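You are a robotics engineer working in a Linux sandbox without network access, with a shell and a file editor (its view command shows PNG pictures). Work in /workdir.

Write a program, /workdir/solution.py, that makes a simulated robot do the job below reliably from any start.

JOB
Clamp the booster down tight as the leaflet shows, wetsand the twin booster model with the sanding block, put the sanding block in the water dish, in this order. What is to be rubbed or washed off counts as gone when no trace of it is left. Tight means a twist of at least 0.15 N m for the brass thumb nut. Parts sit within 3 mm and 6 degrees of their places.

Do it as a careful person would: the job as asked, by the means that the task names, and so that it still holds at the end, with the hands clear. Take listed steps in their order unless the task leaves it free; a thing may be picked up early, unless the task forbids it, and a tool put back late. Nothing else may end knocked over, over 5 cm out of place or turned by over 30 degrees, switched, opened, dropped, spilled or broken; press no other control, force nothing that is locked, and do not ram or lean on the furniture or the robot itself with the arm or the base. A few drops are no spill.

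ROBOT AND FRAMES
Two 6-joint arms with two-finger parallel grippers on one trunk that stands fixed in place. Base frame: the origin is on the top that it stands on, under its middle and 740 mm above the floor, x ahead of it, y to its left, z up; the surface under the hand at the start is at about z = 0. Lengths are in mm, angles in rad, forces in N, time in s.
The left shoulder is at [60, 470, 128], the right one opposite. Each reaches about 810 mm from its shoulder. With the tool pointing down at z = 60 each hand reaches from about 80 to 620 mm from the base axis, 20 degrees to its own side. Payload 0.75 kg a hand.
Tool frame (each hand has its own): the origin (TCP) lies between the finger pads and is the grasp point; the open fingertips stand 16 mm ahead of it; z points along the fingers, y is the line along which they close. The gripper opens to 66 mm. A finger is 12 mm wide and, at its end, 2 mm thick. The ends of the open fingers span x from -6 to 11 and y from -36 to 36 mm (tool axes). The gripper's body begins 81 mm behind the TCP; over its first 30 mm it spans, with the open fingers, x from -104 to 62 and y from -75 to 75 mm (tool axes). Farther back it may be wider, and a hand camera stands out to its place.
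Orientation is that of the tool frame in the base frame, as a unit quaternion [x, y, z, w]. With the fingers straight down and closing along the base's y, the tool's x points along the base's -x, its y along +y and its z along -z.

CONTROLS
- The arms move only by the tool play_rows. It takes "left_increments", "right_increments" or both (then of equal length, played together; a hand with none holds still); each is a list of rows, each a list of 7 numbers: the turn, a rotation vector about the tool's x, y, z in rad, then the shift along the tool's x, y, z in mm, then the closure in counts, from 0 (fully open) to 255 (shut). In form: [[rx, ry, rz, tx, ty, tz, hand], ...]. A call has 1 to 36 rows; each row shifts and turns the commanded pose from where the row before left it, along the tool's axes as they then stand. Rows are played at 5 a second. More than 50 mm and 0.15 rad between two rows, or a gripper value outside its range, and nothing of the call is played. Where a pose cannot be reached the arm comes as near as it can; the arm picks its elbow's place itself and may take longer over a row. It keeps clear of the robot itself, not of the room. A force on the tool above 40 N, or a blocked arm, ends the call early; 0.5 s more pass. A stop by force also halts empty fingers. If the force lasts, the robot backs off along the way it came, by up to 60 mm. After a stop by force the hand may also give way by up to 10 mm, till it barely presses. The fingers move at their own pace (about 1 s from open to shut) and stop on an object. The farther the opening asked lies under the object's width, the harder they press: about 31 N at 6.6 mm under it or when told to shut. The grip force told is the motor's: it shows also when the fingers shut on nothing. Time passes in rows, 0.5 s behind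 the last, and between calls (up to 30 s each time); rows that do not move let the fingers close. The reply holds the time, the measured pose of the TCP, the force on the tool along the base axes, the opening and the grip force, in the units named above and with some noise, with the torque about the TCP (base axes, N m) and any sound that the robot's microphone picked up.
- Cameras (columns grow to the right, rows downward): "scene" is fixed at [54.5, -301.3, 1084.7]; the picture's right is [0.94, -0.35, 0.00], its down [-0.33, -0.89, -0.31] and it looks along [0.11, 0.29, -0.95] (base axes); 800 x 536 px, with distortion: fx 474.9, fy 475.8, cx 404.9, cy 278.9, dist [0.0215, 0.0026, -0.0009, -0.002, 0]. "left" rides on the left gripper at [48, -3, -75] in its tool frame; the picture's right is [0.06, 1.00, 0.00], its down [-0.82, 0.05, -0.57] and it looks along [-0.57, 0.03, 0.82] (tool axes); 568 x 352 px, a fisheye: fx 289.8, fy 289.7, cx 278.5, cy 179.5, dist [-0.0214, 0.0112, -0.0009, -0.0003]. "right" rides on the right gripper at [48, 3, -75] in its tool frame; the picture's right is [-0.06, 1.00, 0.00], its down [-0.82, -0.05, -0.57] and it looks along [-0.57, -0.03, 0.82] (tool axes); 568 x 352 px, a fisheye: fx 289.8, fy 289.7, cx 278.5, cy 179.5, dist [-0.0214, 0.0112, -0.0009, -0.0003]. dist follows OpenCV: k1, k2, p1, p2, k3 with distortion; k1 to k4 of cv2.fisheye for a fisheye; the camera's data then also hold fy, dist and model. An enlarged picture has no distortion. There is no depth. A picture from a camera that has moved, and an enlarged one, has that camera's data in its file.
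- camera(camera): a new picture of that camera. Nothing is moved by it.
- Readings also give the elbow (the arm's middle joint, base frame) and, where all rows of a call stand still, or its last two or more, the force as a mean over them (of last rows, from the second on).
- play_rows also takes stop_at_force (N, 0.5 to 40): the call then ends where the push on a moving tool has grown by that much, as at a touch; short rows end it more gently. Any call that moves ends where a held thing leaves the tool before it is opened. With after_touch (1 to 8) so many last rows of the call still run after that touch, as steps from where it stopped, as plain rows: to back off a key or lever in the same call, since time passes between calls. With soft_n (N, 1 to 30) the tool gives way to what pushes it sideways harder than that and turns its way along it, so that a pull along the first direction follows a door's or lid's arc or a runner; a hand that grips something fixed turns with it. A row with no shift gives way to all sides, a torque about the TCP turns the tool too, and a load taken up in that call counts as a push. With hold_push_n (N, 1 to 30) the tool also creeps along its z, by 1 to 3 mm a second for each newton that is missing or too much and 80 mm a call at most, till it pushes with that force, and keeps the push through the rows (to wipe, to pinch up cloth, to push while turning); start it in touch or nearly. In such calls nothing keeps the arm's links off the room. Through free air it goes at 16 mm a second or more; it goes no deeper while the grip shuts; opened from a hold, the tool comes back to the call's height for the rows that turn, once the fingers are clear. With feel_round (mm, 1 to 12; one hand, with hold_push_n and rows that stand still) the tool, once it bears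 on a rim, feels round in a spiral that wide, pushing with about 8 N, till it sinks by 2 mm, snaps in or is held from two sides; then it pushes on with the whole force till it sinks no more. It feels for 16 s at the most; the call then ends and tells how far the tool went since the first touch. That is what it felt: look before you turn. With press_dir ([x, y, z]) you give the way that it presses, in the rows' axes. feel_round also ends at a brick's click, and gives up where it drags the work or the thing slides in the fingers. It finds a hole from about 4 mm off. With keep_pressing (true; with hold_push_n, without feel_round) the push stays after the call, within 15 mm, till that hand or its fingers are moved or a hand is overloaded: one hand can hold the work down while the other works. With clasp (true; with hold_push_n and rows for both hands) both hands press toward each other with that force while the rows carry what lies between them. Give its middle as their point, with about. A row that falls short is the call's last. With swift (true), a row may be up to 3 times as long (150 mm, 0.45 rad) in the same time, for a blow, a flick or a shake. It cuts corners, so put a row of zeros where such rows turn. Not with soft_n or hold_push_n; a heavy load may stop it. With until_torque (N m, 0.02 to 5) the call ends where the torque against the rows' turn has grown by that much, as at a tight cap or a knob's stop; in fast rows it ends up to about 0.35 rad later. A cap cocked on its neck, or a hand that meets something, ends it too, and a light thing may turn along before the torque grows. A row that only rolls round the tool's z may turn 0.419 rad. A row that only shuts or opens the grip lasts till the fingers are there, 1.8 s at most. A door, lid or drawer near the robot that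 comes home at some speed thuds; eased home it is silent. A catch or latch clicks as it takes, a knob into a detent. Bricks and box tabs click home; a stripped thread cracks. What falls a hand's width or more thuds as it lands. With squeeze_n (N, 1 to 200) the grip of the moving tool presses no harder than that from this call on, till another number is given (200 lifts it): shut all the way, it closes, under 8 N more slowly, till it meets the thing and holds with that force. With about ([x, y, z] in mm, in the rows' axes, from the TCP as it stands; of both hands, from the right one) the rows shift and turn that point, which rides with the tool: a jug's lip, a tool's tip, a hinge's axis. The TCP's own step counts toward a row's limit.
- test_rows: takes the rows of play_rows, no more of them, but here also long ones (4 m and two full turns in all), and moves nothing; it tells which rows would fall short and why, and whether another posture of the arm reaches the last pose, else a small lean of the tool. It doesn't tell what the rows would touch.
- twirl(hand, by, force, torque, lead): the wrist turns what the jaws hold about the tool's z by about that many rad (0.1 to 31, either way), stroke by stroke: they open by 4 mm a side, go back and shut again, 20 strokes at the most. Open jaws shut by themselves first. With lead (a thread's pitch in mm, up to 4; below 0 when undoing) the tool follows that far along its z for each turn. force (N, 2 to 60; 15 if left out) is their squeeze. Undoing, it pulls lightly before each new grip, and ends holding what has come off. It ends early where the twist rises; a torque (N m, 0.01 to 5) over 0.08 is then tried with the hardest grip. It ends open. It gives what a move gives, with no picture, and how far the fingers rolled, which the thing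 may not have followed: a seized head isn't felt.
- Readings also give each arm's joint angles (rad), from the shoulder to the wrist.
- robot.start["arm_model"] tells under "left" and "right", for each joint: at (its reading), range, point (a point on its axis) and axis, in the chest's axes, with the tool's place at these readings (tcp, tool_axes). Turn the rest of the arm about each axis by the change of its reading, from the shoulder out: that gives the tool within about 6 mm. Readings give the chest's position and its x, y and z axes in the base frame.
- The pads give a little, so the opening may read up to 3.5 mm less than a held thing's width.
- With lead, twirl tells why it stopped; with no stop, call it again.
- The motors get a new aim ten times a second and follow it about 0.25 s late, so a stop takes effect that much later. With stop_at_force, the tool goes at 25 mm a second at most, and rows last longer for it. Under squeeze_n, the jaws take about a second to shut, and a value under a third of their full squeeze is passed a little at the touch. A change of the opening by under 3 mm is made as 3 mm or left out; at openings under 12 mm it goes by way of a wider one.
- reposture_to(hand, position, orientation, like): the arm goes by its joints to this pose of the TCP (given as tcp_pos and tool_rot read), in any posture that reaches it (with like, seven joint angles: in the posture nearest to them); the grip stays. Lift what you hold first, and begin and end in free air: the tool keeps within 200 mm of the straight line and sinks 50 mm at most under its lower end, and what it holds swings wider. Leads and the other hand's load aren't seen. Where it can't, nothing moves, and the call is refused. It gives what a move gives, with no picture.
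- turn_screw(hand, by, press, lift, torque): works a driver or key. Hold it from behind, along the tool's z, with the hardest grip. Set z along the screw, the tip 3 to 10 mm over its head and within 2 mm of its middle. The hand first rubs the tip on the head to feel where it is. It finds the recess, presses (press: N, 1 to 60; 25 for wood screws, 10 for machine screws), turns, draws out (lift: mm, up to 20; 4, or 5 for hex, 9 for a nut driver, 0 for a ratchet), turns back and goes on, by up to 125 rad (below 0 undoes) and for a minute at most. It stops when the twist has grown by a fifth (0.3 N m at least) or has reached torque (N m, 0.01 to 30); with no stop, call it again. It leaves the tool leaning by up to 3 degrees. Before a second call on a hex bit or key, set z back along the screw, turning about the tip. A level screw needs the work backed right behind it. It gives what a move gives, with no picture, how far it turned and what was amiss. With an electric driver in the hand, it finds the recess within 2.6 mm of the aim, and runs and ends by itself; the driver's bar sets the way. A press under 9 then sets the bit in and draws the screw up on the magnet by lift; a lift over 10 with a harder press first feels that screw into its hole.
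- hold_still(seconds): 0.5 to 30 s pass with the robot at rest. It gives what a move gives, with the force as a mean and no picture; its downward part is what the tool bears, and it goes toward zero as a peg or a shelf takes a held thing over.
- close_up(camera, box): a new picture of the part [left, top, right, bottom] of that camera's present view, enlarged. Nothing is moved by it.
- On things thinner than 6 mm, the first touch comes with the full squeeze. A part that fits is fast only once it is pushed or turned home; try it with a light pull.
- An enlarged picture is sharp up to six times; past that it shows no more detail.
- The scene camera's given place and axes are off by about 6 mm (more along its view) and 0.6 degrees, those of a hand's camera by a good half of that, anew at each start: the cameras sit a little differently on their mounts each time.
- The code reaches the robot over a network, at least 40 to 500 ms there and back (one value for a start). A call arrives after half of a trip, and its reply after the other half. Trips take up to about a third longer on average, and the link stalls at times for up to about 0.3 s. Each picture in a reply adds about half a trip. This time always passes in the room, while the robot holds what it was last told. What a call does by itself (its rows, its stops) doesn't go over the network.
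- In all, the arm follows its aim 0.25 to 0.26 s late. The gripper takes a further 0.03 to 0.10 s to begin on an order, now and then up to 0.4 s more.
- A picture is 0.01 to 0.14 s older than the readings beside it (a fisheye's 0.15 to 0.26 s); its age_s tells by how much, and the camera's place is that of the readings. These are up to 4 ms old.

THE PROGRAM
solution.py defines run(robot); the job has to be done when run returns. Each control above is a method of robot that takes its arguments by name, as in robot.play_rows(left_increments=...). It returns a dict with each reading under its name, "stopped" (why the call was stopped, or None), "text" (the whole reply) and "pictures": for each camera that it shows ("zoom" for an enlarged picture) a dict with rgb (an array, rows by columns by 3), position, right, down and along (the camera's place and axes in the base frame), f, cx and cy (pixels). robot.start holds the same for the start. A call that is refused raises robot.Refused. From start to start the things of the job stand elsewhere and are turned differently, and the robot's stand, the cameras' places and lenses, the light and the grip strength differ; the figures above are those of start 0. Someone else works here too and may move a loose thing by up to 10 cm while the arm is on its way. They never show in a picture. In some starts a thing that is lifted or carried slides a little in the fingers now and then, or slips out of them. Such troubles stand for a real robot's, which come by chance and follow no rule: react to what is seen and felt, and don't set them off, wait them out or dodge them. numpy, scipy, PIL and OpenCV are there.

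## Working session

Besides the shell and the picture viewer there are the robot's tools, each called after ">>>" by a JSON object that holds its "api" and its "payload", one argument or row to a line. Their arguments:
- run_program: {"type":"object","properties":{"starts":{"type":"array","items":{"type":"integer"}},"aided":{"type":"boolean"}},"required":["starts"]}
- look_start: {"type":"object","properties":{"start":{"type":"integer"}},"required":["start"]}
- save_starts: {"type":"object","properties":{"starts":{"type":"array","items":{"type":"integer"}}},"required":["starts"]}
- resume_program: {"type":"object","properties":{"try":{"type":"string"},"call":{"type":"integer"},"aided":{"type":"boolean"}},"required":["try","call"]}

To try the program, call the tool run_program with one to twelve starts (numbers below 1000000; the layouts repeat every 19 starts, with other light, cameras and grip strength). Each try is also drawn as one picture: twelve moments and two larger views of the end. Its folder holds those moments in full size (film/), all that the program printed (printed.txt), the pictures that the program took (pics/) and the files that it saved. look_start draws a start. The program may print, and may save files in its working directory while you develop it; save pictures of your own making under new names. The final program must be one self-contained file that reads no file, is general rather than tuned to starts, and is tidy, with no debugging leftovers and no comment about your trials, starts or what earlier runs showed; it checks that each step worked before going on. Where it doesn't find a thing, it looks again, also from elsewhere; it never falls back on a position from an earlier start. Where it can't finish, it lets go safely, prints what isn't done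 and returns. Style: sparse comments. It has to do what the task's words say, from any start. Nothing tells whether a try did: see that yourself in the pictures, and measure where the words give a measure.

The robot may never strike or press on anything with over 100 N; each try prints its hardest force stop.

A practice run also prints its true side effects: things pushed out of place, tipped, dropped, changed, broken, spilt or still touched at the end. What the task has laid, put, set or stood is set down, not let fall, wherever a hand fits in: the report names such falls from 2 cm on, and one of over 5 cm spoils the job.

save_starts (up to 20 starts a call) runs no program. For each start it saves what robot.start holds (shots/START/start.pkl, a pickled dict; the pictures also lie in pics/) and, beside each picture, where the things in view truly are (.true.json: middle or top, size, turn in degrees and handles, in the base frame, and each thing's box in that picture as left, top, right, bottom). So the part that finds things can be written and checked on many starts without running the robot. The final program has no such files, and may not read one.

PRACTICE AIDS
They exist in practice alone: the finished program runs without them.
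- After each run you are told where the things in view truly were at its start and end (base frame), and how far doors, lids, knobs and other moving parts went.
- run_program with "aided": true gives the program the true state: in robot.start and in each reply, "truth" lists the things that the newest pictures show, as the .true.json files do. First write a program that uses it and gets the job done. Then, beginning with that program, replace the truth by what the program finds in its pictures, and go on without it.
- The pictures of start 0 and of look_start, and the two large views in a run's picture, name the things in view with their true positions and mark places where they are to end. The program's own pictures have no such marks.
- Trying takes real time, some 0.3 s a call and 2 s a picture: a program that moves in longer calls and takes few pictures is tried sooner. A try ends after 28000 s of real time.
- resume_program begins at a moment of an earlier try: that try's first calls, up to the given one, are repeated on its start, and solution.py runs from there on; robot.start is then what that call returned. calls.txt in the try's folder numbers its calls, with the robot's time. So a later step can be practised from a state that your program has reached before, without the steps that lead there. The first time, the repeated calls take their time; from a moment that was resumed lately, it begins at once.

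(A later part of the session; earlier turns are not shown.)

```bash
cd /workdir && cat src/g_world.py
```

```text
# ---------------------------------------------------------------- what stands where

COUNTS = {"plate": 1, "booster": 1, "dish": 1, "saddle": 3, "block": 1, "nut": 2, "bar": 2}
LOST = 110.0


class Thing:
    """doubt: how far off its place may be, in mm. seat: its pose on the plate. rest: a measured pose."""

    def __init__(self, kind, T, doubt=12.0):
        self.kind, self.shape, self.T, self.doubt = kind, SHAPES[kind], T, doubt
        self.seat, self.rest = None, None
        self.turned, self.twists, self.tight = 0.0, [], False

    @property
    def centre(self):
        return apply(self.T, self.shape.centre)

    @property
    def across(self):
        """Which of its axes lie about level."""
        return np.arange(3) != np.abs(self.T[2, :3]).argmax()

    def outline(self, grow=0.0):
        low, high = self.shape.lo - grow * self.across, self.shape.hi + grow * self.across
        return apply(self.T, list(itertools.product(*zip(low, high))))

    def beside(self, P):
        """How far the points lie outside its footprint, negative inside."""
        out = (np.abs(apply(inv(self.T), P) - self.shape.centre) - self.shape.hi + self.shape.centre)[..., self.across]
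        return norm(np.maximum(out, 0)) + np.minimum(out.max(-1), 0)


ROBOT = Shape().lathe([(55, 0, 0), (55, 30, 0)]).lathe([(28, 0, 0), (28, 900, 0)])
for side in (-1, 1):
    ROBOT.lathe([(105, 0, 0), (105, 14, 0)], shift(60, side * 470))
    ROBOT.lathe([(65, 0, 0), (65, 150, 0)], shift(60, side * 470))
ROBOT.done()


class World:
    def __init__(self):
        self.things, self.board, self.vacated = [], None, []

    def all(self, kind):
        return [thing for thing in self.things if thing.kind == kind]

    @property
    def plate(self):
        return self.all("plate")[0]

    def missing(self, *kinds):
        return sum(COUNTS[kind] - len(self.all(kind)) for kind in kinds or COUNTS)

    def put(self, thing, T, doubt):
        thing.T, thing.doubt = T, doubt
        for other in self.things:
            if thing.kind == "plate" and other.seat is not None:
                other.T, other.doubt = T @ other.seat, doubt

    def lose(self, thing):
        """The thing has been moved, or something else was taken for it."""
        thing.doubt = LOST
        self.vacated.append((thing.kind, thing.centre))

    def ground(self, P):
        height = np.where(self.board.beside(P) < 0, BOARD_TOP, 0.0)
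        for plate in self.all("plate"):
            height = np.where(plate.beside(P) < 0, BOARD_TOP + PLATE_TOP, height)
        for dish in self.all("dish"):
            height = np.where(norm((P - dish.centre)[..., :2]) < 45, dish.T[2, 3] + DISH_FLOOR, height)
        return height

    def before_leaflet(self, P):
        """Distance from the leaflet, which leans away behind the board."""
        return (self.board.outline()[:, 0].max() + 8 + 0.7 * P[:, 2] - P[:, 0]) * 0.82

    def clearance(self, T, gap, skip=()):
        """The least distance between a hand at T and everything else, up to 20 mm."""
        points, fingers = apply(T, hand_points(round(gap))), finger_shape(round(gap))
        least = min(20.0, ROBOT.distance(points).min(), self.before_leaflet(points).min(), 630 - np.abs(points[:, 1]).max())
        for thing in self.things:
            near = points[thing.beside(points) < 20]
            if len(near) and thing not in skip:
                corners = apply(inv(T) @ thing.T, thing.shape.points)
                least = min(least, thing.shape.distance(apply(inv(thing.T), near)).min(), BODY.distance(corners).min(),
                            fingers.distance(apply(inv(FINGERS), corners)).min())
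        return least

    def ceiling(self, P):
        """The height from which points may travel freely."""
        if self.missing():
            return np.full(len(P), 125.0)
        over_plate = np.clip(150 - 0.7 * self.plate.beside(P), 68, 120)
        return np.maximum(over_plate, P[:, 2] + (15 - self.before_leaflet(P)) / 0.57)

    def room_for(self, thing, T):
        """Whether the thing would stand level and free at T."""
        sides = (np.linspace(a, b, int((b - a) / 14) + 2) for a, b in zip(thing.shape.lo, thing.shape.hi))
        P = apply(T, np.stack(np.meshgrid(*sides), -1).reshape(-1, 3))
        edge = self.board.beside(P)
        if edge.max() > -8 and edge.min() < 12 or min(ROBOT.distance(P).min(), self.before_leaflet(P).min()) < 15:
            return False
        return all(other.beside(P).min() > 12 + min(other.doubt, 15) for other in self.things if other is not thing)


# ---------------------------------------------------------------- grasps

class Grasp:
    """A tool pose in a thing's frame, with the fingertips at `tips`, leaning by pitch between the pads."""

    def __init__(self, tips, across, width, pitch=0.0, cost=0.0, down=-EZ, play=8.0):
        self.width, self.opening, self.pitch = width, width + 2 * play, pitch
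        self.cost, self.upright = cost + abs(pitch) / 12, down[2] < 0
        level = pose(tips, np.column_stack([np.cross(across, down), across, down]))
        self.T = level @ shift(z=-5) @ turn(EY, pitch * DEG) @ shift(z=-11) @ inv(FINGERS)


def grasps_for(kind):
    """Grasps from above for each way in which the thing can lie."""
    signs, holds = (1, -1), []

    def add(tips, across, width, **options):
        for s, pitch in itertools.product(signs, (0, 10, -10, 20, -20, 32, -32)):
            holds.append(Grasp(tips, s * across, width, pitch, **options))

    if kind in ("saddle", "bar"):
        tips, middle, height = (5.0, 10.5, 21) if kind == "saddle" else (14.5, 17, 10)
        for y, z, cost in [(0, tips, 0), (14, min(tips, 9), 3), (-14, min(tips, 9), 3), (28, 5, 5), (-28, 5, 5)]:
            add((0, y, z), EX, 14, cost=cost)
        add((0, 0, 17), EX, 14, down=EZ)
        for s in signs:
            add((3 * s, 0, middle), EZ, height, down=s * EX)
    elif kind == "nut":
        for way in (rot(EZ * a * DEG) @ EY for a in range(0, 180, 30)):
            add((0, 0, 5), way, 26)
            add((0, 0, 13), way, 26, down=EZ)
        for s in signs:
            add((7 * s, 0, 8), EZ, 16, down=s * EX)
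    elif kind == "booster":
        for x, y in itertools.product((-19, 19, -35, 35), (-TUBE_Y, TUBE_Y)):
            add((x, y, 6), EY, 30, cost=abs(x) / 15, play=4.5)
    else:
        add((0, 0, 9), EY, 28)
        add((0, 0, 17), EX, 44, down=EZ)
        for s in signs:
            add((0, 6 * s, 12), EX, 44, down=s * EY)
            add((-8 * s, 0, 12), EZ, 24, down=s * EX)
    return holds


GRASPS = {kind: grasps_for(kind) for kind in ("saddle", "bar", "nut", "booster", "block")}


# ---------------------------------------------------------------- finding things

TINTS = {"saddle": ((-0.5, -0.5), 0.3), "bar": ((0.35, 0.33), 0.33),
         "nut": ((0.37, 0.82), 0.25), "block": ((0.28, 0.7), 0.25)}


def rests_of(kind):
    """The ways in which a thing can lie, upright first, with its middle above the origin."""
    shape = SHAPES[kind]
    rolls = [(EY, roll) for roll in ((0, 90, -90, 180) if kind in TINTS else (0,))]
    rolls += {"block": [(EX, 90), (EX, -90)], "nut": [(EY, 37), (EY, -37)]}.get(kind, [])
    poses = [turn(axis, roll * DEG) @ pose(-shape.centre) for axis, roll in rolls]
    return [moved(T, -apply(T, shape.points)[:, 2].min() * EZ) for T in poses]


RESTS = {kind: rests_of(kind) for kind in SHAPES}
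BLOCK_GRID = (-22, -18, -9, 0, 9, 18, 22), (-13.6, -10, -3, 3, 10, 13.6), (0, 2, 9, 15, 21, 23.9)
BLOCK_SKIN = np.array([(x, y, z) for x, y, z in itertools.product(*BLOCK_GRID)
                       if (abs(x) > 20) + (abs(y) > 12) + (abs(z - 12) > 11) == 1])


def level(thing):
    """The level frame under a thing, from which RESTS give its poses."""
    axis = thing.T[:3, 1] if abs(thing.T[2, 1]) < 0.7 else np.cross(EZ, thing.T[:3, 0])
    lowest = apply(thing.T, thing.shape.points)[:, 2].min()
    return pose((*thing.centre[:2], lowest), rot(EZ * np.arctan2(-axis[0], axis[1])))


def lying(thing):
    """The level pose that is most like the thing's own."""
    return min((level(thing) @ rest for rest in RESTS[thing.kind]), key=lambda T: norm(T[2, :3] - thing.T[2, :3]))


def leanings(thing, board):
    """Poses of a thing that lies across the board's edge."""
    edge = board.beside(thing.outline())
    if edge.min() > 8 or edge.max() < -8 or thing.kind == "plate":
        return []
    out = unit(np.array([board.beside(thing.centre + e) - board.beside(thing.centre - e) for e in np.eye(3)]))
    most = min(np.arctan(2 * BOARD_TOP / np.ptp(thing.outline() @ out)), 22 * DEG)
    tilts = [rot(np.cross(EZ, out) * most * share) for share in (0.55, 1)]
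    return [pose(thing.centre, tilt @ lying(thing)[:3, :3]) @ pose(-thing.shape.centre) for tilt in tilts]


def paper_miss(view, T):
    """How badly the block's yellow body and black paper match the picture at T."""
    P = BLOCK_SKIN[~SHAPES["block"].hides(BLOCK_SKIN, apply(inv(T), view.T[:3, 3]))]
    yellow, paper = tones(sample(view.smooth, view.pixels(apply(T, P))[None]))[0, :, 2] > 0.42, P[:, 2] < 4
    return (~yellow & ~paper).sum() / ((~paper).sum() + 30) + (yellow & paper).sum() / (paper.sum() + 6)


def pad_miss(view, T):
    """How badly the bar's dark pads, which show only from below, match the picture at T."""
    facing = unit(apply(inv(T), view.T[:3, 3]))[2]
    P = apply(T, [(0, y, 22 if facing > 0 else 8.4) for y in (-27, -TUBE_Y, -18, 18, TUBE_Y, 27)])
    uv = view.pixels(P)
    rgb = sample(view.smooth, uv[None])[0]
    dark = (tones(rgb)[:, 1] < 0.4) & (rgb.max(1) < 200)
    return ((dark == (facing > 0)) & view.inside(uv) & ~view.hidden(P)).mean() / 2 * (abs(facing) > 0.5)


def tube_tops(booster, xs, angles):
    """Points on top of the two tubes, by tube, angle and x."""
    x, angle = np.meshgrid(xs, angles)
    aside, z = TUBE_R * np.sin(angle), TUBE_R * (1 + np.cos(angle))
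    return apply(booster, [np.stack([x, y + aside, z], -1) for y in (TUBE_Y, -TUBE_Y)])


def unrolled(view, tops):
    """The log brightness at such points, and which of them are in sight."""
    uv, grey = view.pixels(tops), view.rgb.mean(2).astype(np.float32)
    seen = view.inside(uv) & ~view.hidden(tops.reshape(-1, 3)).reshape(tops.shape[:-1])
    return np.log([sample(grey, strip) + 10 for strip in uv]), seen


def by_seams(view, booster, ways=(1, -1)):
    """The booster's pose slid along its axis, and turned end for end if need be, till its seams match the picture."""
    xs, slides = np.arange(-104, 104, 0.2), np.arange(-18, 18, 0.2)
    tops = tube_tops(booster, xs, np.linspace(-0.6, 0.6, 15))
    strips, seen = unrolled(view, tops)
    lines = np.median(ndimage.gaussian_filter1d(strips, 2, order=2) * seen, axis=1)
    power = ndimage.gaussian_filter1d(lines ** 2, 5) + 3e-8
    clarity = np.log(power / ndimage.median_filter(power, (1, 120))).clip(0, 4) - 1
    clarity = (clarity * seen.mean(1) * (unit(view.T[:3, 3] - tops[:, 7]) @ booster[:3, 2]).clip(0)).sum(0)
    clarity = ndimage.gaussian_filter1d(clarity, 4)
    scores = np.array([np.interp(slides[:, None] + way * SEAMS, xs, clarity).sum(1) + way / 2 for way in ways])
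    scores -= (slides / 14) ** 2
    i, k = np.unravel_index(scores.argmax(), scores.shape)
    dbg('seams', ways[i], slides[k].round(1), scores.max().round(1), 'next', np.where((np.abs(slides - slides[k]) < 4) & (np.arange(len(ways)) == i)[:, None], -9, scores).max().round(1))  #dbg
    return booster @ shift(slides[k]) @ turn(EZ, np.arccos(ways[i])) if scores.max() > 2 else booster


def locate(view, thing, world=None):
    """The best fit of the thing near where it is thought to be. Given the world, also in other ways of lying."""
    doubt = thing.doubt + 2
    prior = belief((10, 10, min(doubt, 6)), (5, 5, 6)) if thing.rest is None else belief((10, 10, 1.5), (0.25, 0.25, 6))

    def match(T):
        round_about = thing.kind in ("nut", "dish") and abs(T[2, 2]) > 0.9
        degrees = 0 if round_about else 90 if thing.kind in ("nut", "block") and T is not thing.T else min(doubt / 2, 9)
        starts = sweep(view, thing.shape, turned(T, degrees, 4 if thing.kind in TINTS else 2), doubt)
        return best_fit(view, thing.shape, starts, prior, thing.rest) if starts else Fit(T)

    def merit(fit):
        colour_miss = {"block": paper_miss, "bar": pad_miss}.get(thing.kind)
        return fit.score - (0.6 * colour_miss(view, fit.T) if colour_miss else 0)

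    best = match(thing.T)
    if world and merit(best) < 0.78:
        others = [level(thing) @ rest for rest in RESTS[thing.kind]]
        others = [T for T in others if T[2, :3] @ thing.T[2, :3] < 0.9]
        fits = [match(T) for T in others + leanings(thing, world.board)]
        best = max([best] + fits, key=lambda fit: merit(fit) + 0.08 * (fit.T[2, 2] > 0.9) + 0.04 * (fit is best))
        if thing.kind in TINTS and world.plate.beside(apply(best.T, thing.shape.points)).min() < 0:
            centre, axes = apply(best.T, thing.shape.centre), level(Thing(thing.kind, best.T))[:3, :3]
            tilts = [rot(axes @ tilt * DEG) for tilt in ((0, 25, 0), (0, -25, 0), (15, 0, 0), (-15, 0, 0))]
            fits = [match(pose(centre, tilt @ best.T[:3, :3]) @ pose(-thing.shape.centre)) for tilt in tilts]
            best = max([best] + fits, key=lambda fit: merit(fit) + 0.06 * (fit is best))
    return best


def locate_loaded(view, plate, parts):
    """The saddles and bars on the plate tell its place along its length, its own edges tell the rest."""
    def with_edges_of(kinds):
        shape = Shape().add(plate.shape, np.eye(4))
        for part in parts:
            shape.add(part.shape, part.seat, part.kind in kinds)
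        return shape.done(GREY)

    whole = copy.copy(plate)
    whole.shape = with_edges_of(["saddle", "bar"])
    rough = locate(view, whole)
    fine = best_fit(view, with_edges_of([]), [rough.T], belief((2, 2, 1.5), (0.25, 0.25, 2)))
    return max(rough, fine, key=lambda fit: fit.score)


def grounded(view, thing, T, height):
    """T slid along the line of sight till the thing's lowest point is at that height."""
    ray = T[:3, 3] - view.T[:3, 3]
    return moved(T, ray * (height - apply(T, thing.shape.points)[:, 2].min()) / ray[2])


def laid_flat(view, thing, height):
    return grounded(view, thing, pose(thing.centre, lying(thing)[:3, :3]) @ pose(-thing.shape.centre), height)


def surfaced(view, thing, world):
    """The thing's pose slid toward the camera till it is neither in nor behind the plate and what sits on it."""
    cradle = [other for other in world.things if other.kind == "plate" or other.seat is not None]
    grid = np.stack(np.meshgrid(*np.linspace(thing.shape.lo + 1, thing.shape.hi - 1, 7).T), -1).reshape(-1, 3)
    eye, P = view.T[:3, 3], apply(thing.T, grid[thing.shape.distance(grid) < 0])
    for slide in np.arange(0, 160, 2)[:, None] * unit(eye - thing.centre):
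        inside, hidden = np.zeros((2, len(P)), bool)
        for other in cradle:
            inside |= other.shape.distance(apply(inv(other.T), P + slide)) < 0
            hidden |= other.shape.hides(apply(inv(other.T), P + slide), apply(inv(other.T), eye))
        if inside.mean() < 0.08 and hidden.mean() < 0.6:
            return moved(thing.T, slide)
    return thing.T


def tint_map(view, kind, grey):
    if kind not in TINTS:
        return np.zeros(view.rgb.shape[:2], np.float32)
    tint, spread = TINTS[kind]
    like = np.exp(-0.5 * (norm(tones(view.smooth)[..., 1:] - grey - tint) / spread) ** 2)
    return cv2.GaussianBlur(like.astype(np.float32), (0, 0), 6 * view.f[0] / view.T[2, 3])


def find_board(view):
    starts = [T for z in (0, -12, 12) for T in turned(shift(z=z) @ turn(EZ, np.pi / 2), 10, 1)]
    board = Thing("board", scan(view, SHAPES["board"], starts, 6.0, tint_map(view, "board", 0), 1)[0], 8.0)
    fit = best_fit(view, board.shape, [board.T], belief(10, (1, 1, 3)))
    dbg('board', fmt(fit.T), round(fit.score, 2))  #dbg
    board.T = pose(grounded(view, board, pose(fit.T[:3, 3]), 0)[:3, 3], rot(EZ * heading(fit.T)))
    return board if fit.score > 0.28 else None


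def find_all(view, world, kind, count):
    """Up to so many things of the kind that the world does not hold yet, each with the score of its fit."""
    grid = np.stack(np.meshgrid(np.linspace(-380, 380, 40), np.linspace(-140, 140, 15), BOARD_TOP), -1).reshape(1, -1, 3)
    uv = view.pixels(apply(world.board.T, grid))
    grey = np.median(np.vstack([tones(sample(view.smooth, uv))[view.inside(uv)], np.zeros(3)]), axis=0)[1:]
    tint = tint_map(view, kind, grey)
    degrees, step = {"plate": (2, 4.0), "booster": (2.5, 4.0), "nut": (360, 2.0), "dish": (360, 3.0)}.get(kind, (4, 1.7))
    starts = [shift(z=6) @ turn(EZ, a * DEG) for a in np.arange(0, 360 if kind == "booster" else 180, degrees)]
    bearers = [other for other in world.things if other.kind in ("plate", "dish") or other.seat is not None]
    others = [other for other in world.things if other.kind == kind or not (other in bearers and kind in TINTS)]

    def free(P):
        return np.min([world.before_leaflet(P), ROBOT.distance(P)] + [other.beside(P) - 3 for other in others], axis=0) > 2

    pixels = np.stack(np.mgrid[:tint.shape[0]:6, :tint.shape[1]:6][::-1], -1)
    vacant = free(view.under(pixels.reshape(-1, 2), 15.0)).reshape(pixels.shape[:2])
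    bonus = (0.1 if kind == "bar" else 0.4) * tint[::6, ::6] + vacant
    found = []
    for T in scan(view, SHAPES[kind], starts, step, bonus, count + (4 if kind in TINTS else 2)):
        thing = Thing(kind, T, 6.0)
        thing.T = grounded(view, thing, T, world.ground(thing.outline()).mean())
        height = max(world.ground(thing.outline(-3)).mean() - 1, 0)
        thing.T = surfaced(view, thing, world)
        fit = locate(view, thing, world)
        thing.T = grounded(view, thing, fit.T, height)
        thing.T = surfaced(view, thing, world)
        thing.doubt = 11 / unit(view.T[:3, 3] - thing.centre)[2]
        spots = view.pixels(np.vstack([thing.centre, thing.outline(-4)]))
        colour = sample(tint, spots[None]).mean() if kind in TINTS else 0.5
        dbg('  candidate', kind, fmt(fit.T), round(fit.score, 2), round(fit.worst, 2), round(fit.sight, 2), round(float(colour), 2))  #dbg
        ray = unit(thing.centre - view.T[:3, 3])
        known = any(norm(np.cross(other.centre - thing.centre, ray)) < 15 for other in world.all(kind))
        clear = fit.score > 0.5 and fit.worst > 0.3 and fit.sight > 0.3 and colour > 0.15
        if clear and free(thing.centre[None]) and not known:
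            suspect = 0.2 * any(name == kind and norm((spot - thing.centre)[:2]) < 20 for name, spot in world.vacated)
            score = min(fit.score, fit.worst + 0.15) if kind in TINTS else fit.score
            found.append((fit.score + fit.worst + 0.3 * colour - suspect, score - suspect, thing))
    things = []
    for _, score, thing in sorted(found, key=lambda item: -item[0]):
        if all(other.beside(thing.centre) > 3 for other, _ in things):
            things.append((thing, score))
    return things[:count]
```

```bash
cd /workdir && cat src/h_cell.py
```

```text
# ---------------------------------------------------------------- moving about and looking

class Cell:
    """Both hands in the world that they know."""

    def __init__(self, robot):
        self.robot, self.world = robot, World()
        self.hands = [Hand(robot, "left"), Hand(robot, "right")]
        self.scene_lens, self.scene_shift = View(robot.start["pictures"]["scene"]), np.zeros(3)
        self.side_view = self.scene_lens.T[2, 2] > -0.82
        self.calibrated = False

    def raised(self, hand, q):
        """The joint readings next to q that keep the hand and its load over all things and off the camera pole."""
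        T = hand.chain.forward(q + hand.error)
        points = hand_points(round(hand.gap))
        if hand.load:
            points = np.vstack([points, apply(hand.hold, hand.load.shape.points)])
        points = apply(T, points)
        lift = max((self.world.ceiling(points) - points[:, 2]).max(), 0)
        pushes = np.arange(0, 150, 5)[:, None] * unit(T[:3, 3] * [1, 1, 0])
        push = next((push for push in pushes if norm((points + push)[:, :2]).min() > 45), pushes[-1])
        if not lift and not push.any():
            return q
        higher = hand.joints(hand.lifted(moved(T, push), lift), 1, 0)
        if higher is None or np.abs(higher - q).max() > 1.0:
            return q + np.array([0, -1, 0, 0, 0, 0]) * lift / norm(T[:2, 3] - hand.chain.shoulder[:2])
        return higher

    def travel(self, hand, goal):
        """Up, across and down to the goal."""
        end = hand.joints(goal)
        if end is None:
            raise Mishap(f"the {hand.side} arm does not reach there")
        way = offset(goal, hand.T)
        if norm(way[:3]) < 30 and np.abs(end - hand.q).max() < 0.4:
            return hand.move(goal)
        hand.move(hand.chain.forward(self.raised(hand, hand.q) + hand.error), 25)
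        hand.resync()
        if max(abs(hand.q[0]), abs(end[0])) > 110 * DEG:
            self.swing(hand, hand.joints(self.folded(hand, 65)))
        self.swing(hand, self.raised(hand, end))
        hand.move(goal, 20)

    def swing(self, hand, top):
        for count in range(1, 120):
            ends = [hand.chain.forward(q) for q in np.linspace(hand.q, top, count + 1)[[0, 1, -2, -1]]]
            steps = np.array([offset(*ends[:2]), offset(*ends[2:])])
            if norm(steps[:, :3]).max() < 28 and norm(steps[:, 3:]).max() < 0.12:
                break
        if not hand.follow([self.raised(hand, q) for q in np.linspace(hand.q, top, count + 1)[1:]]):
            raise hand.halt()

    def folded(self, hand, degrees, reach=220, height=198):
        """The arm folded in, and swung inward by so many degrees."""
        R = rot(-hand.sign * degrees * DEG * EZ)
        return pose(hand.chain.shoulder * [1, 1, 0] + R @ (reach, 0, height), R @ DOWN)

    def park(self, hand, *where):
        if norm(offset(self.folded(hand, *where), hand.T)[:3]) > 30:
            self.travel(hand, self.folded(hand, *where))

    def other(self, hand):
        return self.hands[hand is self.hands[0]]

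    def use(self, hand):
        """Gets the other hand out of this one's way."""
        if self.other(hand).T[0, 3] > -50:
            self.park(self.other(hand), 0)
        return hand

    def scene_close_up(self, low, high):
        view = enlarged(self.robot, "scene", low, high)
        view.T = moved(view.T, self.scene_shift)
        return view

    def scene_views(self):
        """For a camera at the side, the elbows are least in the way with the arms stretched ahead."""
        for where in [(0, 450)] if self.side_view else [(135,), (0,)]:
            for hand in self.hands:
                self.park(hand, *where)
            yield mosaic(self.scene_lens, self.scene_close_up)

    def hand_views(self):
        """Each hand looks out over the top from several sides, and once back toward its shoulder."""
        for where, spin in (((50, 130, 300), 0), ((45, 460, 260), 160), ((10, 130, 300), 0), ((85, 130, 300), 0)):
            for hand in self.hands:
                self.use(hand).open(FULL_OPENING)
                self.travel(hand, self.folded(hand, *where) @ turn(EZ, hand.sign * spin * DEG))
                yield mosaic(hand.lens_at(hand.T), hand.close_up)

    def near_views(self):
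        """A hand looks round the places where the missing things were last seen."""
        for kind, point in self.world.vacated[:-4:-1]:
            hand = self.hands[int(point[1] < 0)]
            with contextlib.suppress(Mishap):
                for goal in self.viewpoints(hand, point, 2) if self.world.missing(kind) else []:
                    self.travel(self.use(hand), goal)
                    yield mosaic(hand.lens_at(hand.T), hand.close_up)

    def search(self, kinds, views):
        """Goes through the views till all things of these kinds are found. Faint or far ones count only at the end."""
        world, unsure = self.world, []
        for view in views:
            world.board = world.board or find_board(view)
            for kind in filter(world.missing, kinds if world.board else []):
                for thing, score in find_all(view, world, kind, world.missing(kind)):
                    if score > 0.6 and thing.doubt < 20:
                        world.things.append(thing)
                    else:
                        unsure.append((score, thing))
            dbg('survey', len(unsure), [(t.kind, t.centre.round().tolist(), round(float(t.T[2, 2]), 2)) for t in world.things])  #dbg
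            if not world.missing(*kinds):
                return True
        for _, thing in sorted(unsure, key=lambda item: -item[0]):
            apart = all(other.beside(thing.centre) > thing.doubt / 2 for other in world.all(thing.kind))
            if apart and world.missing(thing.kind):
                world.things.append(thing)
        return not world.missing(*kinds)

    def find_plate(self):
        """Looks at the plate till a view confirms its place."""
        plate = self.world.plate
        hand = self.use(self.hands[int(plate.centre[1] < 0)])
        hand.open(FULL_OPENING)
        for goal in self.viewpoints(hand, plate.centre, 3):
            self.travel(hand, goal)
            with contextlib.suppress(Mishap):
                if norm(self.observe(hand, plate)[:2]) < 4:
                    return

    def survey(self, afresh, close):
        """Finds what is lost or, afresh, all loose things; if close, then first with the hands' cameras."""
        plate = self.world.plate
        if plate.doubt > 20 or afresh:
            self.find_plate()
        self.world.things = [thing for thing in self.world.things
                             if thing is plate or thing.seat is not None or not (afresh or thing.doubt == LOST)]
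        views = [self.scene_views(), self.hand_views()][::-1 if close or self.side_view else 1]
        if self.world.missing() and not self.search(COUNTS, itertools.chain(*views, self.near_views())):
            raise Mishap("not all things are found")

    def held(self, thing):
        return any(hand.load is thing for hand in self.hands)

    def blockers(self, view, thing, skip=()):
        near = [other for other in self.world.things if other not in (thing, *skip) and other.kind != "plate"
                and other.doubt < 6 and norm(other.centre - thing.centre) < 200]
        fingers = [(finger_shape(round(hand.gap)), thing.T @ inv(hand.hold) @ FINGERS, 1.5)
                   for hand in self.hands if hand.load is thing]
        return view.blockers[:1] + fingers + [(other.shape, other.T, 1.0) for other in near]

    def find(self, view, thing):
        parts = [part for part in self.world.things
                 if thing.kind == "plate" and part.seat is not None and not self.held(part)]
        view.blockers = self.blockers(view, thing, parts)
        loose = thing.seat is None and thing.kind != "plate" and not self.held(thing)
        fit = locate_loaded(view, thing, parts) if parts else locate(view, thing, self.world.board if loose else None)
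        if thing.kind == "booster":
            fit.T = by_seams(view, fit.T)
        dbg_fit(view, thing, fit)  #dbg
        return fit

    def observe(self, hand, thing, view=None):
        """Finds the thing with the hand's camera, and tells how far it is from where it was thought to be."""
        view = view or hand.look(thing.outline(thing.doubt))
        fit, before = self.find(view, thing), thing.T
        unmoved = thing.kind == "plate" and norm(offset(fit.T, before)[:2]) < 3
        if fit.score < (0.33 if unmoved else 0.42) or fit.sight < 0.04:
            self.world.lose(thing)
            raise Mishap(f"the {thing.kind} is not where it was seen")
        self.world.put(thing, fit.T, 3.0)
        ground = self.world.ground(thing.outline(3))
        if thing.kind in GRASPS and np.ptp(ground) == 0 and level(thing)[2, 3] < ground[0] + 8:
            if slope(lying(thing)[:3, :3] @ thing.T[2, :3]) > 5 * DEG:
                flat = laid_flat(view, thing, ground[0])
                again = best_fit(view, thing.shape, [flat], belief((10, 10, 1.5), (0.5, 0.5, 6)), flat)
                thing.T = again.T if again.score > fit.score - 0.15 else fit.T
            if slope(lying(thing)[:3, :3] @ thing.T[2, :3]) < 5 * DEG:
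                thing.T = laid_flat(view, thing, np.clip(level(thing)[2, 3], ground[0], ground[0] + 1.5))
        return offset(thing.T, before)

    def check_hold(self, hand, view=None):
        """Finds how the load sits between the fingers."""
        thing = hand.load
        thing.T = hand.T @ hand.hold
        if abs(hand.gap - hand.grasp.width) > 4.5:
            raise Mishap(f"the {thing.kind} is not in the fingers")
        view = view or hand.look(thing.outline(4))
        view.blockers = view.blockers[:1]
        axes, guess = view.tool[:3, :3], view.tool @ hand.hold
        prior = belief((4, 0.6, 4), (4 if thing.kind == "booster" else 0.7, 6, 0.7), axes)
        starts = [nudged(guess, np.r_[axes @ (x, 0, z), 0, 0, 0]) for x, z in ((0, 0), (3, 0), (-3, 0), (0, 3), (0, -3))]
        fit = best_fit(view, thing.shape, starts, prior, view.tool @ inv(hand.grasp.T))
        if thing.kind == "booster":
            fit.T = by_seams(view, fit.T, ways=[1])
        dbg_fit(view, thing, fit, 'hold', offset(inv(view.tool) @ fit.T, inv(hand.grasp.T)) * [1, 1, 1, 57, 57, 57])  #dbg
        if fit.score < 0.4:
            raise Mishap(f"the {thing.kind} sits askew in the fingers")
        hand.hold, thing.T = inv(view.tool) @ fit.T, fit.T

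    def viewpoints(self, hand, point, count):
        """Poses from which the hand's camera sees the point, as unlike each other as can be."""
        found = []
        for bearing, back, height, aside in itertools.product(range(0, 360, 30), range(30, 400, 70), (145, 210), (-20, 20)):
            R = rot(EZ * bearing * DEG)
            T = pose(point * [1, 1, 0] + R @ (-back, 0, height), R @ rot(EZ * aside * DEG) @ DOWN)
            q = hand.joints(T, 20, 0.2)
            if q is not None and self.world.clearance(T, FULL_OPENING) >= 20:
                found.append((back + height, np.r_[T[:3, 3], 70 * q[5]], T))
        if not found:
            raise Mishap(f"the {hand.side} camera cannot be brought there")
        nearest = min(item[0] for item in found)
        found = sorted((item for item in found if item[0] <= nearest + 150), key=lambda item: item[0])
        chosen = found[:1]
        while len(chosen) < count:
            chosen.append(max(found, key=lambda item: min(norm(item[1] - other[1]) for other in chosen)))
        return [item[2] for item in chosen[:1] + sorted(chosen[1:], key=lambda item: item[1][3])]

    def calibrate(self, hand, sightings):
        """Looks at the plate and the fingertips from several sides, and finds the arm's and the camera's errors."""
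        plate, tips = self.world.plate, []
        for goal in self.viewpoints(hand, plate.centre, 5):
            self.travel(hand, goal)
            plate.doubt = 14.0 if tips else LOST if self.side_view and not sightings else 34.0
            ends = apply(hand.T @ FINGERS, [(-8, -42, 20), (12, 42, -5)])
            view = hand.look(np.vstack([plate.outline(plate.doubt / 2), ends]))
            fit = self.find(view, plate)
            if fit.score < 0.5 or fit.sight < 0.3:
                continue
            sightings.append((hand, view.q, inv(view.T) @ fit.T, fit.info))
            view.T, view.blockers = MOUNTS[hand.side], []
            starts = [shift(*spot) for spot in itertools.product((-3, 1, 5, 9), (-6, -3, 0, 3, 6), (-6, 0, 6))]
            tips.append(best_fit(view, finger_shape(round(hand.gap), 30), starts, belief(4, 0.05)).T[:3, 3])
            hand.tips = np.median(tips, axis=0)
            self.adjust(sightings)
        dbg('tips', np.array(tips).round(1).tolist())  #dbg
        if len(tips) < 3:
            raise Mishap(f"the {hand.side} camera does not find the plate")

    def get_bearings(self):
        """Finds the plate, calibrates both arms on it, and by that the scene camera."""
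        world, sightings = self.world, []
        world.things, world.board = [], None
        from_afar = self.search(["plate"], self.scene_views())
        if not from_afar and not self.search(["plate"], self.hand_views()):
            raise Mishap("the plate is not found")
        seen = world.plate.centre
        for hand in self.hands[::-1]:
            self.calibrate(self.use(hand), sightings)
        self.scene_shift = (world.plate.centre - seen) * [1, 1, 0] * from_afar
        world.plate.rest, world.board.T = world.plate.T, moved(world.board.T, self.scene_shift)
        self.calibrated = True

    def adjust(self, sightings):
        """The joint errors, camera turns and plate pose that agree best with all sightings."""
        hands = [hand for hand in self.hands if any(hand is item[0] for item in sightings)]
        plate = self.world.plate
        level = pose((*plate.T[:2, 3], BOARD_TOP), rot(EZ * heading(plate.T)))
        spread = np.r_[15, 15, 1, np.array([0.5, 0.5, 3] + [0.7, 0.5, 0.5, 2, 2, 4, 0.4, 0.4, 0.4] * len(hands)) * DEG]
        noise = np.linalg.inv(belief(0.5, 0.2))
        weights = [np.linalg.cholesky(np.linalg.inv(np.linalg.inv(item[3]) + noise)).T for item in sightings]

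        def misses(x):
            for hand, own in zip(hands, (x * spread)[6:].reshape(-1, 9)):
                hand.error = own[:6]
                hand.mount = FINGERS @ pose(R=rot(own[6:])) @ pose(-hand.tips) @ MOUNTS[hand.side]
            plate.T = nudged(level, (x * spread)[:6])
            return np.concatenate([x] + [W @ offset(hand.chain.forward(q + hand.error) @ hand.mount @ seen, plate.T)
                                         for (hand, q, seen, _), W in zip(sightings, weights)])

        best = least_squares(misses, np.zeros(len(spread)), loss="soft_l1", f_scale=2, max_nfev=15).x
        misses(best)
        plate.doubt = 3.0
        dbg('adjust', hands[-1].error / DEG, 'plate', fmt(plate.T), 'rms', misses(best)[len(spread):].std().round(2))  #dbg
```

```bash
cd /workdir && cat src/i_handling.py
```

```text
# ---------------------------------------------------------------- taking, carrying and setting down

HALF_TURN = turn(EZ, np.pi)
BOOSTER_SQUEEZE = 22


class Handler(Cell):
    def reach_cost(self, hand, T, grasp, above):
        """What speaks against holding a thing at T and coming from so high above; inf if it cannot be done."""
        tool = T @ grasp.T
        slack = hand.chain.slack(moved(tool, above * EZ))
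        return grasp.cost + max(30 - slack, 0) / 8 if slack > 7 and slope(-tool[:3, 2]) < 37 * DEG else np.inf

    def pose_cost(self, hand, thing, T, grasp, above, opening):
        tool, cost = T @ grasp.T, self.reach_cost(hand, T, grasp, above)
        joints = [hand.joints(moved(tool, h * EZ), 7, 0.1) for h in (0, above)] if cost < np.inf else [None]
        if any(q is None for q in joints) or np.abs(joints[0] - joints[1]).max() > 1.0:
            return np.inf
        if norm(np.linspace(hand.chain.shoulder, apply(tool, hand.chain.wrist), 30)[:, :2]).min() < 75:
            return np.inf
        room = min(self.world.clearance(moved(tool, h * EZ), opening, [thing]) for h in (0, 12))
        return cost + max(9 - room, 0) / 2 + max(abs(joints[0][5]) - 2.4, 0) if room > 2 else np.inf

    def holds(self, thing, poses, above, straight=False, shut=False):
        """All ways to hold the thing at each of the poses, as {(hand, grasp): cost}."""
        costs = {(hand, grasp): max(self.pose_cost(hand, thing, T, grasp, above, 0 if shut else grasp.opening) for T in poses)
                 for hand in self.hands for grasp in GRASPS[thing.kind] if not (straight and grasp.pitch)}
        return {way: cost for way, cost in costs.items() if cost < np.inf}

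    def spot_between(self, thing, givers, takers):
        """A free level place where one of the givers can set the thing down and one of the takers can take it."""
        turns = [0] if thing.kind == "nut" else range(0, 360, 15)
        spots = []
        for x, y, angle in itertools.product(range(100, 480, 20), range(-300, 301, 20), turns):
            T = pose((x, y, 0), rot(EZ * angle * DEG))
            T[2, 3] = self.world.ground(T[:3, 3])
            cost = sum(min(base + self.reach_cost(hand, T, grasp, 25) for (hand, grasp), base in ways[:12])
                       for ways in (givers, takers))
            if cost < np.inf:
                spots.append((cost + norm(T[:3, 3] - thing.T[:3, 3]) / 400, T))
        for _, T in sorted(spots, key=lambda item: item[0]):
            if self.world.room_for(thing, T):
                best = [next(((hand, grasp) for (hand, grasp), _ in ways[:12]
                              if self.pose_cost(hand, thing, T, grasp, 25, grasp.opening + 6) < np.inf), None)
                        for ways in (givers, takers)]
                if all(best):
                    return (*best[0], T)
        raise Mishap(f"there is no place to hand the {thing.kind} over")

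    def approach(self, hand, thing, grasp, opening):
        """Brings the open hand over the thing. False where it turns out to lie so that the grasp cannot be had."""
        self.use(hand).open(grasp.opening)
        for _ in range(3):
            self.travel(hand, hand.lifted(thing.T @ grasp.T, 55))
            change = self.observe(hand, thing)
            if norm(change[3:]) > 2 or self.pose_cost(hand, thing, thing.T, grasp, 20, opening) == np.inf:
                return False
            if norm(change[:3]) < 12:
                break
        return True

    def draw_clear(self, thing):
        """Shut fingers press on a thing that lies too close to another for a grasp, and draw it away."""
        others = [other for other in self.world.things if other is not thing]
        ways = [40 * rot(EZ * a * DEG) @ EX for a in range(0, 360, 20)]
        ways.sort(key=lambda way: -sum(min(other.beside(thing.outline() + way / k).min() for other in others) for k in (1, 3)))
        for way in ways[:5]:
            touches = self.holds(thing, [thing.T, moved(thing.T, way)], 20, shut=True)
            if touches:
                break
        else:
            self.world.lose(thing)
            raise Mishap(f"no hand gets at the {thing.kind}")
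        hand, grasp = min(touches, key=touches.get)
        dbg('draw clear', thing.kind, hand.side, grasp.pitch, way, fmt(thing.T))  #dbg
        if not self.approach(hand, thing, grasp, 0) or self.holds(thing, [thing.T], 20):
            return
        hand.shut()
        hand.move(moved(thing.T @ grasp.T, 20 * EZ), 5)
        hand.settle(moved(thing.T @ grasp.T, 20 * EZ), 1.0)
        hand.press(3, 18)
        dbg('touch', offset(hand.T, thing.T @ grasp.T)[:3])  #dbg
        hand.go_on(moved(hand.T, way), 2, **hand.pressing(3, -EZ))
        hand.move(hand.lifted(hand.T, 50), 8, free=False)
        hand.open(grasp.opening)
        thing.T, thing.doubt = moved(thing.T, way / 2), 35.0
        self.observe(hand, thing)

    def grip(self, hand, thing, grasp):
        """Shuts the fingers on the thing. False where the grasp cannot be had."""
        if not self.approach(hand, thing, grasp, grasp.opening):
            return False
        hand.move(moved(thing.T @ grasp.T, 30 * EZ))
        if norm(self.observe(hand, thing)[3:]) > 2 or self.reach_cost(hand, thing.T, grasp, 0) == np.inf:
            return False
        fingers = apply(thing.T @ grasp.T, hand_points(round(grasp.opening)))
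        over_board = fingers[self.world.board.beside(fingers) < 8, 2].min(initial=np.inf) - BOARD_TOP
        goal = moved(thing.T @ grasp.T, max(2.5 - over_board, 0) * EZ)
        hand.move(moved(goal, 20 * EZ), 5)
        hand.settle(moved(goal, 20 * EZ), 1.0)
        if not hand.go_on(moved(goal, 2 * EZ), 4, stop_at_force=12):
            raise Mishap(f"the fingers met something beside the {thing.kind}")
        for _ in range(2):
            if hand.T[2, 3] > goal[2, 3] + 1.5:
                hand.go_on(moved(hand.T, (goal[2, 3] + 0.8 - hand.T[2, 3]) * EZ), 2)
        hand.shut(BOOSTER_SQUEEZE if thing.kind == "booster" else FULL_SQUEEZE)
        dbg('shut', hand.gap, hand.reply[hand.side + '_grip_force'], offset(hand.T, goal)[:3])  #dbg
        hand.grasp, hand.hold = grasp, inv(goal) @ thing.T
        return True

    def lift(self, hand, thing):
        hand.load = thing
        hand.move(moved(hand.T, 20 * EZ), 7)
        hand.move(hand.lifted(hand.T, 30))
        self.check_hold(hand)

    def pick(self, hand, thing, grasp):
        if not self.grip(hand, thing, grasp):
            return False
        self.lift(hand, thing)
        return True

    def height_over(self, hand, T):
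        return (inv(T) @ hand.T @ hand.hold)[2, 3]

    def release(self, hand, rise):
        here = hand.T
        if hand.load:
            hand.load.T, hand.load.doubt = here @ hand.hold, 4.0
        hand.open(hand.grasp.opening)
        hand.load = None
        dbg('opened', offset(hand.T, here)[:3])  #dbg
        hand.resync()
        dbg('resynced', offset(hand.T, here)[:3])  #dbg
        for height in (8, rise):
            hand.move(hand.lifted(here, height), 2 + height / 6)
            dbg('rose', offset(hand.T, moved(here, height * EZ))[:3])  #dbg

    def set_down(self, hand, T):
        hand.load.seat = None
        self.travel(hand, moved(T @ inv(hand.hold), 22 * EZ))
        with contextlib.suppress(Mishap):
            self.check_hold(hand)
        hand.move(moved(T @ inv(hand.hold), 6 * EZ), 5)
        hand.press(3, 10)
        dbg('set down, above by', self.height_over(hand, T))  #dbg
        self.release(hand, 22)

    def meeting(self, thing, givers):
        """One of the givers, the other hand's upright grasp, and a pose in mid-air where both can hold the thing."""
        pairs = []
        for ((giver, first), cost), second in itertools.product(givers, (g for g in GRASPS[thing.kind] if g.upright)):
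            room = hands_apart(first.T, first.opening, second.T, second.opening)
            if room > 3 and -0.75 < first.T[:3, 2] @ second.T[:3, 2]:
                pairs.append((cost + second.cost + max(14 - room, 0), giver, first, second))
        spots = np.array(list(itertools.product((260, 320), range(-120, 121, 60), (185,))))
        spots = spots[np.argsort(-self.world.plate.beside(spots))]
        for _, giver, first, second in sorted(pairs, key=lambda item: item[0]):
            up, out = unit(-first.T[:3, 2] - second.T[:3, 2]), giver.sign * unit(second.T[:3, 2] - first.T[:3, 2])
            for spot, angle in itertools.product(spots, (0, 20, -20)):
                T = pose(spot, rot(EZ * angle * DEG) @ [np.cross(out, up), out, up]) @ pose(-thing.shape.centre)
                ways = [(hand, T @ grasp.T @ shift(z=-back)) for back in (0, 100)
                        for hand, grasp in ((giver, first), (self.other(giver), second))]
                joints = [hand.joints(tool, 30, 0.3) for hand, tool in ways]
                if all(q is not None and abs(q[3]) < 1.6 for q in joints) and all(
                        self.world.clearance(tool, FULL_OPENING, [thing]) > 15 for _, tool in ways):
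                    dbg('meeting', thing.kind, giver.side, first.pitch, second.pitch, second.T[:3, 3], round(_, 1), spot, angle, np.array(joints).round(1).tolist())  #dbg
                    return giver, first, second, T
        raise Mishap(f"the hands cannot turn the {thing.kind} upright")

    def turn_upright(self, thing, givers):
        """One hand holds the thing up, the other takes it by its top and sets it down."""
        giver, first, second, T = self.meeting(thing, givers)
        if not self.pick(giver, thing, first):
            return
        taker = self.other(giver)
        taker.open(second.opening)
        self.travel(giver, T @ first.T)
        self.check_hold(giver)
        thing.doubt = 10.0
        self.travel(taker, thing.T @ second.T @ shift(z=-100))
        try:
            for back in (55, 32):
                taker.move(thing.T @ second.T @ shift(z=-back), 10)
                self.observe(taker, thing)
            for back in (16, 0):
                taker.move(thing.T @ second.T @ shift(z=-back), 3, stop_at_force=15)
                dbg('taker', offset(taker.T, thing.T @ second.T @ shift(z=-back)) * [1, 1, 1, 57, 57, 57])  #dbg
            taker.shut()
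            dbg('taken', taker.gap, taker.force, giver.gap, giver.force)  #dbg
            if abs(taker.gap - second.width) > 4.5:
                raise Mishap(f"the {thing.kind} was not handed over")
            giver.load, taker.load, taker.grasp, taker.hold = None, thing, second, inv(second.T)
        finally:
            hand, grasp = (taker, second) if giver.load else (giver, first)
            hand.open(grasp.opening)
            hand.move(hand.T @ shift(z=-100), 8)
            self.park(hand, 0)
        self.check_hold(taker)
        self.put_aside(taker)

    def preview(self, hand, T):
        """The empty hand finds the plate from where its load is going to hide it."""
        self.use(hand).open(FULL_OPENING)
        self.travel(hand, T)
        self.observe(hand, self.world.plate)

    def fetch(self, thing, targets, above):
        """Takes the thing so that it can go to all poses of one of the targets, handing it over if need be."""
        ends = [self.holds(thing, poses, above, thing.kind == "nut") for poses in targets]
        for _ in range(6):
            starts = self.holds(thing, [thing.T], 20)
            direct = [(starts[way] + cost, way, i) for i, end in enumerate(ends) for way, cost in end.items() if way in starts]
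            takers = sorted((item for end in ends for item in end.items()), key=lambda item: item[1])
            givers = sorted(starts.items(), key=lambda item: item[1])
            if not takers:
                break
            if not givers:
                self.draw_clear(thing)
            elif direct:
                _, (hand, grasp), i = min(direct, key=lambda item: item[0])
                dbg('direct', thing.kind, hand.side, grasp.pitch, _)  #dbg
                if thing.kind == "booster":
                    self.preview(hand, moved(targets[i][0] @ grasp.T, above * EZ))
                if self.pick(hand, thing, grasp):
                    return hand, i
            elif thing.T[2, 2] < 0.7:
                self.turn_upright(thing, givers)
            else:
                hand, grasp, T = self.spot_between(thing, givers, takers)
                dbg('via', thing.kind, hand.side, grasp.pitch, fmt(T))  #dbg
                if self.pick(hand, thing, grasp):
                    self.set_down(hand, T)
        if not self.held(thing):
            self.world.lose(thing)
        raise Mishap(f"no hand can bring the {thing.kind} to its place")

    def put_aside(self, hand):
        """Sets the load down at the nearest free place."""
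        thing, grasp = hand.load, hand.grasp
        rest = next(T for T in RESTS[thing.kind] if slope(-(T @ grasp.T)[:3, 2]) < 35 * DEG)
        spots = [pose((x, y, 0), rot(EZ * a * DEG)) @ rest
                 for x, y, a in itertools.product(range(110, 480, 25), range(-400, 401, 25), range(0, 360, 45))]
        here = hand.T @ hand.hold
        for T in sorted(spots, key=lambda T: norm(offset(T, here) * [1, 1, 0, 40, 40, 40])):
            T = moved(T, self.world.ground(T[:3, 3]) * EZ)
            free = self.world.room_for(thing, T)
            if free and self.pose_cost(hand, thing, T, grasp, 25, grasp.opening + 6) < grasp.cost + 2:
                return self.set_down(hand, T)
        raise Mishap(f"there is no place to put the {thing.kind} down")

    def free_hands(self):
        """Gets both hands empty and up into free air. A hand that is low over the plate may have shifted it."""
        for hand in self.hands:
            hand.send(hand.rows_to(hand.aim))
            for plate in self.world.all("plate"):
                if plate.beside(hand.T[:3, 3]) < 20 and hand.T[2, 3] < 135:
                    plate.doubt = max(plate.doubt, 35.0)
            if hand.load and hand.gap < hand.grasp.width - 9:
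                hand.load.doubt, hand.load = LOST, None
            if not hand.load and hand.closure == 255:
                hand.open(hand.gap + 12)
            hand.move(hand.chain.forward(self.raised(hand, hand.q) + hand.error), 8, free=False)
        for hand in self.hands:
            if hand.load:
                self.put_aside(hand)
```

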